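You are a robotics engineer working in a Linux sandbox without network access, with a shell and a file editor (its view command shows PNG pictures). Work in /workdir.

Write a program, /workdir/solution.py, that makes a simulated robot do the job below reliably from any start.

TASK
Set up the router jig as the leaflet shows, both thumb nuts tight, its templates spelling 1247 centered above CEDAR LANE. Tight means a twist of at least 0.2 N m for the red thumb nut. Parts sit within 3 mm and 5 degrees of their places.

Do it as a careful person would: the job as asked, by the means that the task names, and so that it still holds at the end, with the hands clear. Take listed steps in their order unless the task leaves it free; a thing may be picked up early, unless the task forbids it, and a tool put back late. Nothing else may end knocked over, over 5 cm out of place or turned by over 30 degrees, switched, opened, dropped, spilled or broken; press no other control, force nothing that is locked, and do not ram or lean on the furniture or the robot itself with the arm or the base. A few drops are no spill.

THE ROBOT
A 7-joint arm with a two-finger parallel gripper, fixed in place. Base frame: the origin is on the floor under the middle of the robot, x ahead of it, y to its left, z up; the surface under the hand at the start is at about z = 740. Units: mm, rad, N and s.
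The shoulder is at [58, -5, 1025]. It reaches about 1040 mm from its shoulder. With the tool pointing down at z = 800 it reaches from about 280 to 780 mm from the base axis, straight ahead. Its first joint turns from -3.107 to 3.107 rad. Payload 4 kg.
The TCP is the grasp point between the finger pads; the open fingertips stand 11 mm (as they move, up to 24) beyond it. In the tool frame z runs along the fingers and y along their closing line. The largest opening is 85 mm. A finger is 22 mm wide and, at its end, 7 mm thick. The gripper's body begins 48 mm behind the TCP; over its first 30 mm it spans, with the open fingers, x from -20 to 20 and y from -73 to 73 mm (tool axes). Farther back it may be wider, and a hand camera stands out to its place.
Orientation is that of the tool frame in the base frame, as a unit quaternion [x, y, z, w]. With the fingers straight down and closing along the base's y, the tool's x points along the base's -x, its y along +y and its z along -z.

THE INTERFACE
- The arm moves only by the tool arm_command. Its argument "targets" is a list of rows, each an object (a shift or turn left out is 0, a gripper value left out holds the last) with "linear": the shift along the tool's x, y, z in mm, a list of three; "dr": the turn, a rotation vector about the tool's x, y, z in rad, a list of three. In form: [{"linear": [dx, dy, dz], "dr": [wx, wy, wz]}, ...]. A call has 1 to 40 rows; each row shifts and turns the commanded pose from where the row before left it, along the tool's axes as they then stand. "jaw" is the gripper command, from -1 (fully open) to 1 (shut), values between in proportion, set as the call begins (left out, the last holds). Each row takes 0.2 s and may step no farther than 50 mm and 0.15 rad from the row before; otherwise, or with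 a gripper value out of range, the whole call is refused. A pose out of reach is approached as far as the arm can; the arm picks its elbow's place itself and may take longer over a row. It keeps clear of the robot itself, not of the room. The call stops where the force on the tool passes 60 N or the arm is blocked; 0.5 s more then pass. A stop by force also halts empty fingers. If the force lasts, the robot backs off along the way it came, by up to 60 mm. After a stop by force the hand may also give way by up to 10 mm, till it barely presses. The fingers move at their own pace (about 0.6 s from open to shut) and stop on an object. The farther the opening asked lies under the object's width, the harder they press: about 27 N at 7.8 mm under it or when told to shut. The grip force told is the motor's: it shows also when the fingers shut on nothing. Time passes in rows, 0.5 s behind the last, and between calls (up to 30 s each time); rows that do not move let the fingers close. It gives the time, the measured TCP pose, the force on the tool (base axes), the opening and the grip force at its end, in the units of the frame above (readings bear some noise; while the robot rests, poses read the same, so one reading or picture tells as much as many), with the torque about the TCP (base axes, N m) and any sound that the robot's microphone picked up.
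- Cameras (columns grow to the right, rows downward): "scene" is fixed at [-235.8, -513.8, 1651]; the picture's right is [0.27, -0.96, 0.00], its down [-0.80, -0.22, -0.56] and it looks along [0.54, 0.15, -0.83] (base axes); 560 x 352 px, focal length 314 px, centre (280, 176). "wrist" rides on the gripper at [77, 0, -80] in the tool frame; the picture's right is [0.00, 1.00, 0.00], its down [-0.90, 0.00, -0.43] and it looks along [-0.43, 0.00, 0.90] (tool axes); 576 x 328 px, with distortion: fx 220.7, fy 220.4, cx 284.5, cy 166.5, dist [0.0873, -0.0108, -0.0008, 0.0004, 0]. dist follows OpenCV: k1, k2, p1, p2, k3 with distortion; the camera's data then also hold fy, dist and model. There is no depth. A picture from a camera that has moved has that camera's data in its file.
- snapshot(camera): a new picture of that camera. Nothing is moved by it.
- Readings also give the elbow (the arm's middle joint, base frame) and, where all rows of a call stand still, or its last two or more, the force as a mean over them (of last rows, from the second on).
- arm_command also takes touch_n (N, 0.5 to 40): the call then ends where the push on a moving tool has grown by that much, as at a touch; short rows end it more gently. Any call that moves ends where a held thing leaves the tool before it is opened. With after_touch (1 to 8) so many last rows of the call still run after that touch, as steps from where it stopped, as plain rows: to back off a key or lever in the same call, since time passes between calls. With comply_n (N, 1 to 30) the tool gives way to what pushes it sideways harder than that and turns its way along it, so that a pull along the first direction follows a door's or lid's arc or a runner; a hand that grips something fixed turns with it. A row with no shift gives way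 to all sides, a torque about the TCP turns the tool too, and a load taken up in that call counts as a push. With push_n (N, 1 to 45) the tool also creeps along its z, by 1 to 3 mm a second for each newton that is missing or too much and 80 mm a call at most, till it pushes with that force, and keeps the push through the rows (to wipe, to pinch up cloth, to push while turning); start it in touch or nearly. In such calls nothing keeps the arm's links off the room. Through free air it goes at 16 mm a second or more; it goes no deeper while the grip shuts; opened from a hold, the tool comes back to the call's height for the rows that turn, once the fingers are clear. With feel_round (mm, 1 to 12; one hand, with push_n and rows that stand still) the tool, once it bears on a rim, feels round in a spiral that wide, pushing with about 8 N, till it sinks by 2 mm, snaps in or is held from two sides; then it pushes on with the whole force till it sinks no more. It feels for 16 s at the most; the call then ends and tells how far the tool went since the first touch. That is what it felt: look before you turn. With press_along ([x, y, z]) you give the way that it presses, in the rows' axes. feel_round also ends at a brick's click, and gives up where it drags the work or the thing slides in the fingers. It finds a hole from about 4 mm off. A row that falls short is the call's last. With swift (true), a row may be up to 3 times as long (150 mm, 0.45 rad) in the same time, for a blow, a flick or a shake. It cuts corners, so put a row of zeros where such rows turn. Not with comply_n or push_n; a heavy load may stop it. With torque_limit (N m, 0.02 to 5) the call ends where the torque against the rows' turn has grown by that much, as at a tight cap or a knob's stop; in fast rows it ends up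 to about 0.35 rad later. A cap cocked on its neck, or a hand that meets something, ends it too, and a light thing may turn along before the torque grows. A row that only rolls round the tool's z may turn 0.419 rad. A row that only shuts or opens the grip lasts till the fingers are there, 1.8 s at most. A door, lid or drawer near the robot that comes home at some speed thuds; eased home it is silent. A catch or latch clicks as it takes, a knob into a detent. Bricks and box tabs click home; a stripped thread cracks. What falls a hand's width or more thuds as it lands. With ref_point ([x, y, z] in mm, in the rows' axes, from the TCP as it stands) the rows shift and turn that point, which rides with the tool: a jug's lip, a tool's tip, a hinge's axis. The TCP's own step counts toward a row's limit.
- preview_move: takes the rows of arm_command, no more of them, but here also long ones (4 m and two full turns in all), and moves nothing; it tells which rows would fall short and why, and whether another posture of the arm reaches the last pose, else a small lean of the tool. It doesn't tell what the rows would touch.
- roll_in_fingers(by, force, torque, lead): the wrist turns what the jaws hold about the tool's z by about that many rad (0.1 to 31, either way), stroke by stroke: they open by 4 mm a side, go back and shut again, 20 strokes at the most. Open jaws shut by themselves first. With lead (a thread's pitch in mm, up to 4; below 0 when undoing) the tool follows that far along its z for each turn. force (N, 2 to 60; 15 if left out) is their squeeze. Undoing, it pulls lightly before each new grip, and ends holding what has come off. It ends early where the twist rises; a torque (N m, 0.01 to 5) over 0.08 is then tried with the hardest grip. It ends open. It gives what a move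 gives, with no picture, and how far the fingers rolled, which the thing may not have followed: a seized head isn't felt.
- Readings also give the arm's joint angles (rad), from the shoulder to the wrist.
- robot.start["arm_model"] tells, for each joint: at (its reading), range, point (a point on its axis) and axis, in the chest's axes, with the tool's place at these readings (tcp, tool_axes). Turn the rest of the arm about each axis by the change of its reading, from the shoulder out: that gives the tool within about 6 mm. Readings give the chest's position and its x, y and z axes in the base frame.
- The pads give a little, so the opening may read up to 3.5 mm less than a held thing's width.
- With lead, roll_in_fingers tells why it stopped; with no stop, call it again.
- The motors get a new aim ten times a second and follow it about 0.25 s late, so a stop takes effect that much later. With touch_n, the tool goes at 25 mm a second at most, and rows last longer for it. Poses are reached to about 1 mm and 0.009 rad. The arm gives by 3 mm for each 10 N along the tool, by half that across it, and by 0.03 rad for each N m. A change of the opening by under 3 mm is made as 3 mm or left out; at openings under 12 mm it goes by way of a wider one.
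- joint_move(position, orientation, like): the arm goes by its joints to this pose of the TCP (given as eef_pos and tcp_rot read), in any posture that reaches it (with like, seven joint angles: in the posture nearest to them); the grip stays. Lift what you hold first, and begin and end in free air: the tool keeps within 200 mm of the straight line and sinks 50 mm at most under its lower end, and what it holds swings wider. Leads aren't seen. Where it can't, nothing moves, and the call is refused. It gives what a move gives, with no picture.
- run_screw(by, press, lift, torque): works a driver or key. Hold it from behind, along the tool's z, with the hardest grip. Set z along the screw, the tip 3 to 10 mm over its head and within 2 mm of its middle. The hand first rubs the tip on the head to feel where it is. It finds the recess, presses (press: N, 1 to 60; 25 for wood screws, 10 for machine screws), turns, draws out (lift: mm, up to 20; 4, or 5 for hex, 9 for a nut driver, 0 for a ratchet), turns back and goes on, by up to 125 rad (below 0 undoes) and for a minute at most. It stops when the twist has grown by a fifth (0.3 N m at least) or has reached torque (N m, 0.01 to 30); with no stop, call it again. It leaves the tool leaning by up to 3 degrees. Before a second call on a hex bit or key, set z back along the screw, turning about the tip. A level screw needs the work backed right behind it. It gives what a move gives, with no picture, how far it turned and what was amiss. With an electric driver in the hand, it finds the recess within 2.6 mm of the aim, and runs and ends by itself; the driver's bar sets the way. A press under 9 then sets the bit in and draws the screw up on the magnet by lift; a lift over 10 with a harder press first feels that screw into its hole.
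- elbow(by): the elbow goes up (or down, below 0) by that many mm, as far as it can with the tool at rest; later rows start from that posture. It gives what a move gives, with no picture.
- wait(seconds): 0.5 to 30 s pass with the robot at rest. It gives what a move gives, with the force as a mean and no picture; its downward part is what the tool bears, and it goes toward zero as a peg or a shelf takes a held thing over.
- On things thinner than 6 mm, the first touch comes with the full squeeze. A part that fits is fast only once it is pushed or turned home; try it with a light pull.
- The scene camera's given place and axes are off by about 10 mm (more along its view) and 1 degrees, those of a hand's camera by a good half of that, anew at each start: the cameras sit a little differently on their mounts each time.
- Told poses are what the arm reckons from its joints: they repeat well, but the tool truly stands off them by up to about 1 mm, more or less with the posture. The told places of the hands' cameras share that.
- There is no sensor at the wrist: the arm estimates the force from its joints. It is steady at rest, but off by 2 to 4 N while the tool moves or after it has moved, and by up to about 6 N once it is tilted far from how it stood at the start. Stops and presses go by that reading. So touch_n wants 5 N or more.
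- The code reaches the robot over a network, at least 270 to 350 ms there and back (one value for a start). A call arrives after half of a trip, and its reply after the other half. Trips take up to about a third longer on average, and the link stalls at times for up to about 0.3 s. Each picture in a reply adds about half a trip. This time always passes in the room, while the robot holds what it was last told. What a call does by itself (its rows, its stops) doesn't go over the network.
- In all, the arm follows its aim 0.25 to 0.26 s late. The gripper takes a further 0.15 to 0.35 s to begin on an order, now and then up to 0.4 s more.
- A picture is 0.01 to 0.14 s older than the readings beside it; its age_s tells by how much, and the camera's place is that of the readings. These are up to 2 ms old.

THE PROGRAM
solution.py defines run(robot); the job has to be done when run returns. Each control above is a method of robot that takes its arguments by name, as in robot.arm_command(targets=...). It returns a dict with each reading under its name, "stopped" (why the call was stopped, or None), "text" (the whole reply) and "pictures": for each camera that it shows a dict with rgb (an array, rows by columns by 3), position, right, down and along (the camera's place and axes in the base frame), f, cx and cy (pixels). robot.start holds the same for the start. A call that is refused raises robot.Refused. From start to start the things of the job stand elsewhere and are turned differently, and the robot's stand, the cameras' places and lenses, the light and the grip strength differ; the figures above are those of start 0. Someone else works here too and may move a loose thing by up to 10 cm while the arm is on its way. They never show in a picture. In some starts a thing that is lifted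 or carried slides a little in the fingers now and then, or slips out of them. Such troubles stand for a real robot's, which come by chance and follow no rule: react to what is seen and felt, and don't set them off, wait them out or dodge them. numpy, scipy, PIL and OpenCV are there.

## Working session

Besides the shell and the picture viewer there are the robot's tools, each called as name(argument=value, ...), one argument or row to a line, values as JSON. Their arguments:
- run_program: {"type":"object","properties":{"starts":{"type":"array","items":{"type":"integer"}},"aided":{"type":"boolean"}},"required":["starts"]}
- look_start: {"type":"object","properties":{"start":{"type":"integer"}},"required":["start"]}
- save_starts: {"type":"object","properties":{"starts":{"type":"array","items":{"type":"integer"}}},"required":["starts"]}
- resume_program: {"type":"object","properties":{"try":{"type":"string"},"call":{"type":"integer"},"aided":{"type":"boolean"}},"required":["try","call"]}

Start 0 reads:
time_s: 0.0
eef_pos: [460.6, -288.2, 1027.8]
tcp_rot: [0.002, 1.0, -0.001, 0.001]
contact_force: [0.0, 0.0, 0.0]
torque: [0.0, 0.0, 0.0]
width: 85.0
finger_force: 0.1
joint angles: [-0.328, 0.475, 0.485, 1.337, -0.218, 1.381, -2.335]
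elbow: [243.0, -69.0, 1398.0]
chest position: [0.1, 0.1, 1024.7]
chest axes: [[1.0, -0.0002, 0.0], [0.0002, 1.0, 0.0], [0.0, 0.0, 1.0]]
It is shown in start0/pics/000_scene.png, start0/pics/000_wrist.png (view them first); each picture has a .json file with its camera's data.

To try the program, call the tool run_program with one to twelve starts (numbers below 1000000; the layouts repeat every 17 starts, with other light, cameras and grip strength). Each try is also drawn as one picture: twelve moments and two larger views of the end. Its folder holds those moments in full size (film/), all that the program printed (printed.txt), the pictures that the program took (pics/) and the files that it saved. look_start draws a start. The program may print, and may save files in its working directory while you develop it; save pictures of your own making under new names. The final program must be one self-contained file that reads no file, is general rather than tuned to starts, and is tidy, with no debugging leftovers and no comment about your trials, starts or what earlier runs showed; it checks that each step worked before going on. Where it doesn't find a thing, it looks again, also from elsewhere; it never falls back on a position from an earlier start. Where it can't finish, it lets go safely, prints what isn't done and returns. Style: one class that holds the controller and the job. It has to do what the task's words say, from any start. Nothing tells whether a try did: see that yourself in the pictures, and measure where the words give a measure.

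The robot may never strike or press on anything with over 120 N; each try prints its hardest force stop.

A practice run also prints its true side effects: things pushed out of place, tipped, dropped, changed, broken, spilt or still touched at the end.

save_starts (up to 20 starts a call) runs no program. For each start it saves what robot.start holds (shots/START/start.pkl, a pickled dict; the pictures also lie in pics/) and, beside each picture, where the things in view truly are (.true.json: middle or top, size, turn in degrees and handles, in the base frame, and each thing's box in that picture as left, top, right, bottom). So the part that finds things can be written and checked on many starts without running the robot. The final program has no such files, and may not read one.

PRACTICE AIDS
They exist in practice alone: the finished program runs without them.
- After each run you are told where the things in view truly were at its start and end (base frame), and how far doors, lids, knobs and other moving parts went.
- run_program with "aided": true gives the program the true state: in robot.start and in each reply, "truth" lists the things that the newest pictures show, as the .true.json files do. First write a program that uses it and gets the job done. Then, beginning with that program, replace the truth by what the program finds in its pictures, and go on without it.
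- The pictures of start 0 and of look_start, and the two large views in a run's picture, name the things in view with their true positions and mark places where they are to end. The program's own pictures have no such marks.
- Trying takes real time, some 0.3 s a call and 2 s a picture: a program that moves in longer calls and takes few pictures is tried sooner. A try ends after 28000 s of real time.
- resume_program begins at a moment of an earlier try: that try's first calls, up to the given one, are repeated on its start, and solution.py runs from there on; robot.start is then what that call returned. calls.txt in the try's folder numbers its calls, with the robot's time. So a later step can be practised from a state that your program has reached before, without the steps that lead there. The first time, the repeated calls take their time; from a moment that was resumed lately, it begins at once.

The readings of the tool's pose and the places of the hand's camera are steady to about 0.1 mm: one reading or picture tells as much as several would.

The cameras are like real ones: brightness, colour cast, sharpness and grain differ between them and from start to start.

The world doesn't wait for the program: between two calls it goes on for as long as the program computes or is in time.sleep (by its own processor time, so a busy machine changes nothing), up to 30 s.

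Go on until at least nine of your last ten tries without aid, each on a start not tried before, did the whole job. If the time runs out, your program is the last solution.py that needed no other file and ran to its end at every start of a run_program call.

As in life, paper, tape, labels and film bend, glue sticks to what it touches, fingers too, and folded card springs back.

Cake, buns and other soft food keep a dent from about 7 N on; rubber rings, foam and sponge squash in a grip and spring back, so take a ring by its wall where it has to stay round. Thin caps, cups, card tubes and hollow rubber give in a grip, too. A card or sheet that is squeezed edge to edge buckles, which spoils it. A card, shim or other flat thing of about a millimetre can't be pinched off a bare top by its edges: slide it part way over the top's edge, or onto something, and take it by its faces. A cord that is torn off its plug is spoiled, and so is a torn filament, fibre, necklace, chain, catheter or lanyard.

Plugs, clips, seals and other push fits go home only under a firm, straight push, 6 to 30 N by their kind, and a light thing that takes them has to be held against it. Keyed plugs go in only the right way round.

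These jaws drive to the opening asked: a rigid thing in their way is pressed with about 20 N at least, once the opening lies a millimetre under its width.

```bash
cd /workdir; ls -laR . | head -50; cat start0/pics/*.json; nproc; free -g; python3 -c "import cv2, scipy, numpy; print(cv2.__version__, scipy.__version__, numpy.__version__)"; pip list 2>/dev/null
```

```text
.:
total 16
drwxr-xr-x  4 agent agent 4096 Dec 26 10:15 .
drwxr-xr-x 22 root  root  4096 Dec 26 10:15 ..
drwxr-xr-x  2 agent agent 4096 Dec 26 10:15 pics
drwxr-xr-x  3 agent agent 4096 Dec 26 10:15 start0

./pics:
total 8
drwxr-xr-x 2 agent agent 4096 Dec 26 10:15 .
drwxr-xr-x 4 agent agent 4096 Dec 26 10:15 ..

./start0:
total 12
drwxr-xr-x 3 agent agent 4096 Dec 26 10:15 .
drwxr-xr-x 4 agent agent 4096 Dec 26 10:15 ..
drwxr-xr-x 2 agent agent 4096 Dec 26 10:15 pics

./start0/pics:
total 632
drwxr-xr-x 2 agent agent   4096 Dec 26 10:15 .
drwxr-xr-x 3 agent agent   4096 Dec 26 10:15 ..
-rw-r--r-- 1 agent agent    196 Jan  1  1970 000_scene.json
-rw-r--r-- 1 agent agent 334072 Jan  1  1970 000_scene.png
-rw-r--r-- 1 agent agent    275 Jan  1  1970 000_wrist.json
-rw-r--r-- 1 agent agent 293116 Jan  1  1970 000_wrist.png
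{"position": [-235.8, -513.8, 1651.0], "right": [0.2651, -0.9642, 0.0], "down": [-0.8003, -0.2201, -0.5577], "along": [0.5377, 0.1479, -0.83], "f": 314.1, "cx": 280.0, "cy": 176.0, "age_s": 0.112}{"position": [383.7, -287.7, 1108.3], "right": [0.0016, 1.0, -0.0018], "down": [0.9023, -0.0006, 0.4311], "along": [0.4311, -0.0023, -0.9023], "f": 220.7, "cx": 284.5, "cy": 166.5, "fy": 220.4, "dist": [0.0873, -0.0108, -0.0008, 0.0004, 0], "model": "radial", "age_s": 0.095}2
               total        used        free      shared  buff/cache   available
Mem:               3           0           3           0           0           3
Swap:              0           0           0
4.12.0 1.16.1 2.3.5
```

View /workdir/start0/pics/000_scene.png

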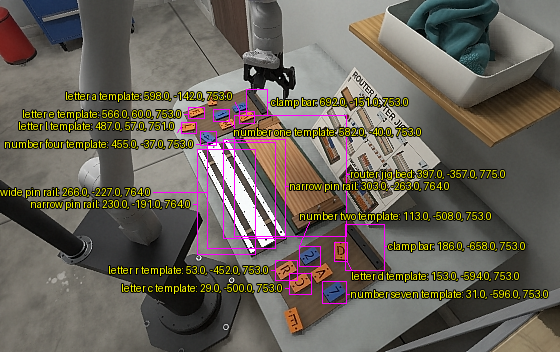

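View /workdir/start0/pics/000_wrist.png

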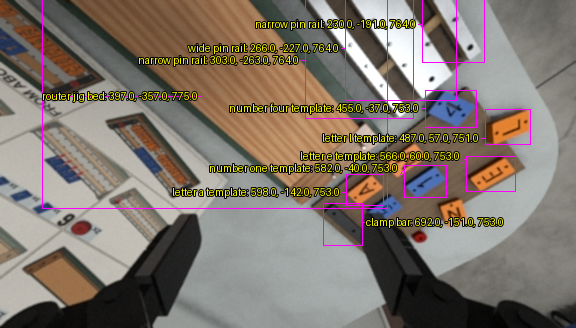

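save_starts(
  starts=[0,1,2,3,4,5,6,7,8,9,10,11,12,13,14,15,16],
)

```text
shots/0: start.pkl, pics/000_scene.true.json, pics/000_wrist.true.json
shots/1: start.pkl, pics/000_scene.true.json, pics/000_wrist.true.json
shots/2: start.pkl, pics/000_scene.true.json, pics/000_wrist.true.json
shots/3: start.pkl, pics/000_scene.true.json, pics/000_wrist.true.json
shots/4: start.pkl, pics/000_scene.true.json, pics/000_wrist.true.json
shots/5: start.pkl, pics/000_scene.true.json, pics/000_wrist.true.json
shots/6: start.pkl, pics/000_scene.true.json, pics/000_wrist.true.json
shots/7: start.pkl, pics/000_scene.true.json, pics/000_wrist.true.json
shots/8: start.pkl, pics/000_scene.true.json, pics/000_wrist.true.json
shots/9: start.pkl, pics/000_scene.true.json, pics/000_wrist.true.json
shots/10: start.pkl, pics/000_scene.true.json, pics/000_wrist.true.json
shots/11: start.pkl, pics/000_scene.true.json, pics/000_wrist.true.json
shots/12: start.pkl, pics/000_scene.true.json, pics/000_wrist.true.json
shots/13: start.pkl, pics/000_scene.true.json, pics/000_wrist.true.json
shots/14: start.pkl, pics/000_scene.true.json, pics/000_wrist.true.json
shots/15: start.pkl, pics/000_scene.true.json, pics/000_wrist.true.json
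shots/16: start.pkl, pics/000_scene.true.json, pics/000_wrist.true.json
```

look_start(
  start=1,
)

```text
time_s: 0.0
eef_pos: [350.5, -295.4, 1095.7]
tcp_rot: [-0.001, 1.0, 0.0, 0.0]
contact_force: [0.0, 0.0, 0.0]
torque: [0.0, 0.0, 0.0]
width: 85.3
finger_force: 0.1
joint angles: [-0.766, 0.243, 0.04, 1.417, -0.009, 1.482, -2.334]
elbow: [129.0, -73.9, 1433.2]
chest position: [-0.2, -0.0, 1024.9]
chest axes: [[1.0, 0.0004, 0.0], [-0.0004, 1.0, 0.0], [0.0, 0.0, 1.0]]
pictures: runs/002_start1/pics/000_scene.png, runs/002_start1/pics/000_wrist.png
```

```bash
cd /workdir; ls -R shots/0 runs; cat shots/0/pics/000_scene.true.json; echo; cat shots/0/pics/000_wrist.true.json; python3 -c "
import pickle
d=pickle.load(open('shots/0/start.pkl','rb'))
for k,v in d.items():
    if k!='pictures': print(k,v)
for k,v in d['pictures'].items(): print(k,{a:(b if a!='rgb' else b.shape) for a,b in v.items()})
"
```

```text
runs:
002_start1

runs/002_start1:
pics

runs/002_start1/pics:
000_scene.json
000_scene.png
000_wrist.json
000_wrist.png

shots/0:
pics
start.pkl

shots/0/pics:
000_scene.json
000_scene.png
000_scene.true.json
000_wrist.json
000_wrist.png
000_wrist.true.json
{"time_s": 0.0, "things": [{"name": "router jig bed", "centre": [397.0, -357.0, 775.0], "size": [460.0, 190.0, 71.0], "yaw": -135.0, "tilt": 0, "foot_top_z": [740.0, 811.0], "box": [234, 115, 346, 236]}, {"name": "narrow pin rail", "centre": [230.0, -191.0, 764.0], "size": [440.0, 14.0, 17.0], "yaw": -135.0, "tilt": 0, "foot_top_z": [756.0, 773.0], "box": [197, 149, 255, 254]}, {"name": "wide pin rail", "centre": [266.0, -227.0, 764.0], "size": [440.0, 43.0, 17.0], "yaw": -135.0, "tilt": 0, "foot_top_z": [756.0, 773.0], "box": [207, 142, 275, 248]}, {"name": "narrow pin rail", "centre": [303.0, -263.0, 764.0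], "size": [440.0, 14.0, 17.0], "yaw": -135.0, "tilt": 0, "foot_top_z": [756.0, 773.0], "box": [223, 139, 285, 238]}, {"name": "clamp bar", "centre": [692.0, -151.0, 753.0], "size": [24.0, 150.0, 10.0], "yaw": 135.0, "tilt": 0, "foot_top_z": [748.0, 758.0], "box": [246, 89, 267, 115]}, {"name": "clamp bar", "centre": [186.0, -658.0, 753.0], "size": [24.0, 150.0, 10.0], "yaw": 137.0, "tilt": 0, "foot_top_z": [748.0, 758.0], "box": [345, 224, 384, 270]}, {"name": "number one template", "centre": [582.0, -40.0, 753.0], "size": [34.0, 54.0, 10.0], "yaw": -135.0, "tilt": 0, "foot_top_z": [748.0, 758.0], "box": [213, 109, 229, 121]}, {"name": "number two template", "centre": [113.0, -508.0, 753.0], "size": [34.0, 54.0, 10.0], "yaw": -133.0, "tilt": 0, "foot_top_z": [748.0, 758.0], "box": [299, 246, 320, 266]}, {"name": "number four template", "centre": [455.0, -37.0, 753.0], "size": [34.0, 54.0, 10.0], "yaw": 155.0, "tilt": 0, "foot_top_z": [748.0, 758.0], "box": [200, 131, 216, 145]}, {"name": "number seven template", "centre": [31.0, -596.0, 753.0], "size": [34.0, 54.0, 10.0], "yaw": -133.0, "tilt": 0, "foot_top_z": [748.0, 758.0], "box": [322, 281, 346, 303]}, {"name": "letter c template", "centre": [29.0, -500.0, 753.0], "size": [34.0, 54.0, 10.0], "yaw": 46.0, "tilt": 0, "foot_top_z": [748.0, 758.0], "box": [289, 273, 311, 294]}, {"name": "letter e template", "centre": [566.0, 60.0, 753.0], "size": [34.0, 54.0, 10.0], "yaw": -135.0, "tilt": 0, "foot_top_z": [748.0, 758.0], "box": [188, 107, 204, 118]}, {"name": "letter d template", "centre": [153.0, -594.0, 753.0], "size": [34.0, 54.0, 10.0], "yaw": -78.0, "tilt": 0, "foot_top_z": [748.0, 758.0], "box": [334, 242, 347, 261]}, {"name": "letter a template", "centre": [598.0, -142.0, 753.0], "size": [34.0, 54.0, 10.0], "yaw":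 -135.0, "tilt": 0, "foot_top_z": [748.0, 758.0], "box": [239, 111, 254, 123]}, {"name": "letter r template", "centre": [53.0, -452.0, 753.0], "size": [34.0, 54.0, 10.0], "yaw": -133.0, "tilt": 0, "foot_top_z": [748.0, 758.0], "box": [275, 260, 297, 280]}, {"name": "letter l template", "centre": [487.0, 57.0, 751.0], "size": [34.0, 54.0, 10.0], "yaw": -159.0, "tilt": 12, "foot_top_z": [740.0, 763.0], "box": [181, 122, 196, 133]}]}
{"time_s": 0.0, "things": [{"name": "router jig bed", "centre": [397.0, -357.0, 775.0], "size": [460.0, 190.0, 71.0], "yaw": -135.0, "tilt": 0, "foot_top_z": [740.0, 811.0], "box": [42, -11, 387, 208]}, {"name": "narrow pin rail", "centre": [230.0, -191.0, 764.0], "size": [440.0, 14.0, 17.0], "yaw": -135.0, "tilt": 0, "foot_top_z": [756.0, 773.0], "box": [422, -8, 484, 62]}, {"name": "wide pin rail", "centre": [266.0, -227.0, 764.0], "size": [440.0, 43.0, 17.0], "yaw": -135.0, "tilt": 0, "foot_top_z": [756.0, 773.0], "box": [345, -7, 456, 100]}, {"name": "narrow pin rail", "centre": [303.0, -263.0, 764.0], "size": [440.0, 14.0, 17.0], "yaw": -135.0, "tilt": 0, "foot_top_z": [756.0, 773.0], "box": [305, -4, 413, 118]}, {"name": "clamp bar", "centre": [692.0, -151.0, 753.0], "size": [24.0, 150.0, 10.0], "yaw": 135.0, "tilt": 0, "foot_top_z": [748.0, 758.0], "box": [323, 203, 362, 245]}, {"name": "clamp bar", "centre": [186.0, -658.0, 753.0], "size": [24.0, 150.0, 10.0], "yaw": 137.0, "tilt": 0, "foot_top_z": [748.0, 758.0]}, {"name": "number one template", "centre": [582.0, -40.0, 753.0], "size": [34.0, 54.0, 10.0], "yaw": -135.0, "tilt": 0, "foot_top_z": [748.0, 758.0], "box": [404, 165, 446, 197]}, {"name": "number two template", "centre": [113.0, -508.0, 753.0], "size": [34.0, 54.0, 10.0], "yaw": -133.0, "tilt": 0, "foot_top_z": [748.0, 758.0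]}, {"name": "number four template", "centre": [455.0, -37.0, 753.0], "size": [34.0, 54.0, 10.0], "yaw": 155.0, "tilt": 0, "foot_top_z": [748.0, 758.0], "box": [425, 90, 476, 127]}, {"name": "number seven template", "centre": [31.0, -596.0, 753.0], "size": [34.0, 54.0, 10.0], "yaw": -133.0, "tilt": 0, "foot_top_z": [748.0, 758.0]}, {"name": "letter c template", "centre": [29.0, -500.0, 753.0], "size": [34.0, 54.0, 10.0], "yaw": 46.0, "tilt": 0, "foot_top_z": [748.0, 758.0]}, {"name": "letter e template", "centre": [566.0, 60.0, 753.0], "size": [34.0, 54.0, 10.0], "yaw": -135.0, "tilt": 0, "foot_top_z": [748.0, 758.0], "box": [466, 156, 515, 191]}, {"name": "letter d template", "centre": [153.0, -594.0, 753.0], "size": [34.0, 54.0, 10.0], "yaw": -78.0, "tilt": 0, "foot_top_z": [748.0, 758.0]}, {"name": "letter a template", "centre": [598.0, -142.0, 753.0], "size": [34.0, 54.0, 10.0], "yaw": -135.0, "tilt": 0, "foot_top_z": [748.0, 758.0], "box": [346, 174, 383, 205]}, {"name": "letter r template", "centre": [53.0, -452.0, 753.0], "size": [34.0, 54.0, 10.0], "yaw": -133.0, "tilt": 0, "foot_top_z": [748.0, 758.0]}, {"name": "letter l template", "centre": [487.0, 57.0, 751.0], "size": [34.0, 54.0, 10.0], "yaw": -159.0, "tilt": 12, "foot_top_z": [740.0, 763.0], "box": [485, 109, 530, 144]}]}stopped None
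text time_s: 0.0
eef_pos: [460.6, -288.2, 1027.8]
tcp_rot: [0.002, 1.0, -0.001, 0.001]
contact_force: [0.0, 0.0, 0.0]
torque: [0.0, 0.0, 0.0]
width: 85.0
finger_force: 0.1
joint angles: [-0.328, 0.475, 0.485, 1.337, -0.218, 1.381, -2.335]
elbow: [243.0, -69.0, 1398.0]
chest position: [0.1, 0.1, 1024.7]
chest axes: [[1.0, -0.0002, 0.0], [0.0002, 1.0, 0.0], [0.0, 0.0, 1.0]]
time_s 0.0
eef_pos [460.6, -288.2, 1027.8]
tcp_rot [0.002, 1.0, -0.001, 0.001]
contact_force [0.0, 0.0, 0.0]
torque [0.0, 0.0, 0.0]
width 85.0
finger_force 0.1
joint angles [-0.328, 0.475, 0.485, 1.337, -0.218, 1.381, -2.335]
elbow [243.0, -69.0, 1398.0]
chest position [0.1, 0.1, 1024.7]
chest axes [[1.0, -0.0002, 0.0], [0.0002, 1.0, 0.0], [0.0, 0.0, 1.0]]
arm_model {'at': [-0.32847, 0.47525, 0.4859, 1.33657, -0.21886, 1.38056, -2.3349], 'range': [[-3.05433, 3.05433], [-2.19911, 2.19911], [-3.05433, 3.05433], [0.03491, 2.53073], [-3.05433, 3.05433], [-2.04204, 2.04204], [-3.05433, 3.05433]], 'point': [[60.0, 0.0, -128.4], [58.3, -5.1, 0.0], [147.3, -42.2, 187.1], [242.8, -68.8, 372.8], [388.4, -212.5, 332.4], [460.3, -287.6, 312.6], [460.6, -287.8, 145.1]], 'axis': [[0.0, 0.0, 1.0], [0.3226, 0.9465, 0.0], [-0.4331, 0.1476, -0.8892], [0.6783, 0.703, -0.2137], [-0.6779, 0.7109, 0.1872], [0.7237, 0.6901, -0.0004], [-0.0011, 0.0017, 1.0]], 'slides': [False, False, False, False, False, False, False], 'tcp': [460.8, -288.1, 3.1], 'tool_axes': [[-1.0, 0.0025, -0.0011], [0.0025, 1.0, -0.0017], [0.0011, -0.0017, -1.0]]}
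scene {'position': array([-235.8, -513.8, 1651. ]), 'right': array([ 0.2651, -0.9642,  0.    ]), 'down': array([-0.8003, -0.2201, -0.5577]), 'along': array([ 0.5377,  0.1479, -0.83  ]), 'f': 314.1, 'cx': 280.0, 'cy': 176.0, 'age_s': 0.112, 'rgb': (352, 560, 3)}
wrist {'position': array([ 383.7, -287.7, 1108.3]), 'right': array([ 0.0016,  1.    , -0.0018]), 'down': array([ 9.023e-01, -6.000e-04,  4.311e-01]), 'along': array([ 0.4311, -0.0023, -0.9023]), 'f': 220.7, 'cx': 284.5, 'cy': 166.5, 'fy': 220.4, 'dist': array([ 0.0873, -0.0108, -0.0008,  0.0004,  0.    ]), 'model': 'radial', 'age_s': 0.095, 'rgb': (328, 576, 3)}
```

View /workdir/runs/002_start1/pics/000_scene.png

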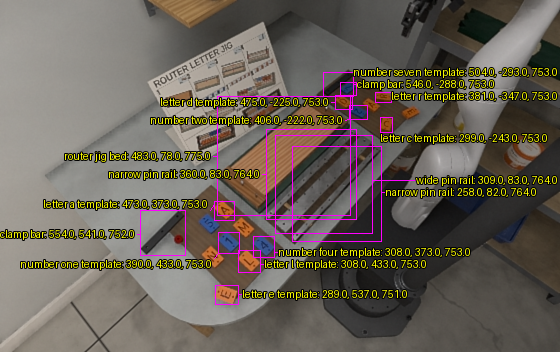

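```bash
cd /workdir; mkdir -p v; cat > sheet.py <<'E'
import pickle,cv2,numpy as np
for name in ['scene','wrist']:
  for g in range(3):
    ims=[]
    for s in range(g*6,min(17,g*6+6)):
        d=pickle.load(open(f'shots/{s}/start.pkl','rb'))
        im=d['pictures'][name]['rgb'][:,:,::-1].copy()
        im=cv2.resize(im,None,fx=1.5,fy=1.5,interpolation=cv2.INTER_CUBIC)
        cv2.putText(im,str(s),(5,25),0,0.9,(0,255,255),2)
        ims.append(im)
    while len(ims)<6: ims.append(ims[0]*0)
    cv2.imwrite(f'v/{name}{g}.png',np.vstack([np.hstack(ims[i*2:i*2+2]) for i in range(3)]))
E
python3 sheet.py; python3 -c "
import pickle,json,numpy as np
for s in range(17):
    d=pickle.load(open(f'shots/{s}/start.pkl','rb'))
    t=json.load(open(f'shots/{s}/pics/000_scene.true.json'))['things']
    print(s,d['eef_pos'],d['pictures']['scene']['position'],d['pictures']['scene']['f'],d['pictures']['wrist']['f'],d['pictures']['wrist']['dist'],[ (x['centre'],x['yaw'],x['size']) for x in t if 'bed' in x['name']], len(t))
"
```

```text
0 [460.6, -288.2, 1027.8] [-235.8 -513.8 1651. ] 314.1 220.7 [ 0.0873 -0.0108 -0.0008  0.0004  0.    ] [([397.0, -357.0, 775.0], -135.0, [460.0, 190.0, 71.0])] 16
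1 [350.5, -295.4, 1095.7] [  59.9  600.3 1714.7] 347.8 220.7 [ 0.0873 -0.0108 -0.0008  0.0004  0.    ] [([483.0, 78.0, 775.0], -90.0, [460.0, 190.0, 71.0])] 16
2 [-27.6, -375.2, 1072.7] [ 751.9  270.4 1572.1] 331.7 220.7 [ 0.0873 -0.0108 -0.0008  0.0004  0.    ] [([397.0, -428.0, 775.0], -135.0, [460.0, 190.0, 71.0])] 16
3 [320.0, -329.5, 1054.3] [ 421.6  500.4 1437.4] 383.7 220.7 [ 0.0873 -0.0108 -0.0008  0.0004  0.    ] [([397.0, -357.0, 775.0], -135.0, [460.0, 190.0, 71.0])] 16
4 [460.0, 7.2, 1059.7] [ 124.2  727.4 1593.6] 334.3 220.7 [ 0.0873 -0.0108 -0.0008  0.0004  0.    ] [([483.0, 78.0, 775.0], -90.0, [460.0, 190.0, 71.0])] 16
5 [166.4, -402.7, 1076.2] [ 309.1  479.9 1485.1] 415.8 220.7 [ 0.0873 -0.0108 -0.0008  0.0004  0.    ] [([361.0, -393.0, 775.0], -135.0, [460.0, 190.0, 71.0])] 16
6 [104.6, -447.5, 1009.6] [ 514.2  247.5 1708.5] 327.5 220.7 [ 0.0873 -0.0108 -0.0008  0.0004  0.    ] [([413.0, -365.0, 775.0], -135.0, [460.0, 190.0, 71.0])] 16
7 [144.7, -463.4, 1034.5] [ 593.9  341.  1513.5] 336.6 220.7 [ 0.0873 -0.0108 -0.0008  0.0004  0.    ] [([397.0, -428.0, 775.0], -135.0, [460.0, 190.0, 71.0])] 16
8 [369.7, -294.1, 1089.7] [ 710.7  531.  1391. ] 348.3 220.7 [ 0.0873 -0.0108 -0.0008  0.0004  0.    ] [([432.0, -322.0, 775.0], -135.0, [460.0, 190.0, 71.0])] 16
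9 [195.0, -416.6, 1083.1] [-454.2 -473.1 1482.2] 373.6 220.7 [ 0.0873 -0.0108 -0.0008  0.0004  0.    ] [([326.0, -428.0, 775.0], -135.0, [460.0, 190.0, 71.0])] 16
10 [459.0, -33.5, 1093.7] [-177.6 -567.5 1635. ] 315.3 220.7 [ 0.0873 -0.0108 -0.0008  0.0004  0.    ] [([432.0, -393.0, 775.0], -135.0, [460.0, 190.0, 71.0])] 16
11 [396.4, -204.2, 1100.3] [-123.1  868.7 1836.4] 462.1 220.7 [ 0.0873 -0.0108 -0.0008  0.0004  0.    ] [([483.0, 78.0, 775.0], -90.0, [460.0, 190.0, 71.0])] 16
12 [479.9, 186.7, 1033.1] [  55.7 -658.8 1525.7] 381.3 220.7 [ 0.0873 -0.0108 -0.0008  0.0004  0.    ] [([483.0, -22.0, 775.0], -90.0, [460.0, 190.0, 71.0])] 16
13 [537.6, -77.9, 1008.4] [-208.1 -536.  1600.1] 308.4 220.7 [ 0.0873 -0.0108 -0.0008  0.0004  0.    ] [([432.0, -322.0, 775.0], -135.0, [460.0, 190.0, 71.0])] 16
14 [512.5, -106.6, 1041.7] [-218.1 -502.9 1662.6] 354.0 220.7 [ 0.0873 -0.0108 -0.0008  0.0004  0.    ] [([467.0, -357.0, 775.0], -135.0, [460.0, 190.0, 71.0])] 16
15 [501.6, -209.2, 1012.8] [-129.  -593.5 1694.1] 302.4 220.7 [ 0.0873 -0.0108 -0.0008  0.0004  0.    ] [([467.0, -357.0, 775.0], -135.0, [460.0, 190.0, 71.0])] 16
16 [341.9, -306.7, 1035.6] [ 774.6  290.2 1624.7] 315.2 220.7 [ 0.0873 -0.0108 -0.0008  0.0004  0.    ] [([538.0, -357.0, 775.0], -135.0, [460.0, 190.0, 71.0])] 16
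```

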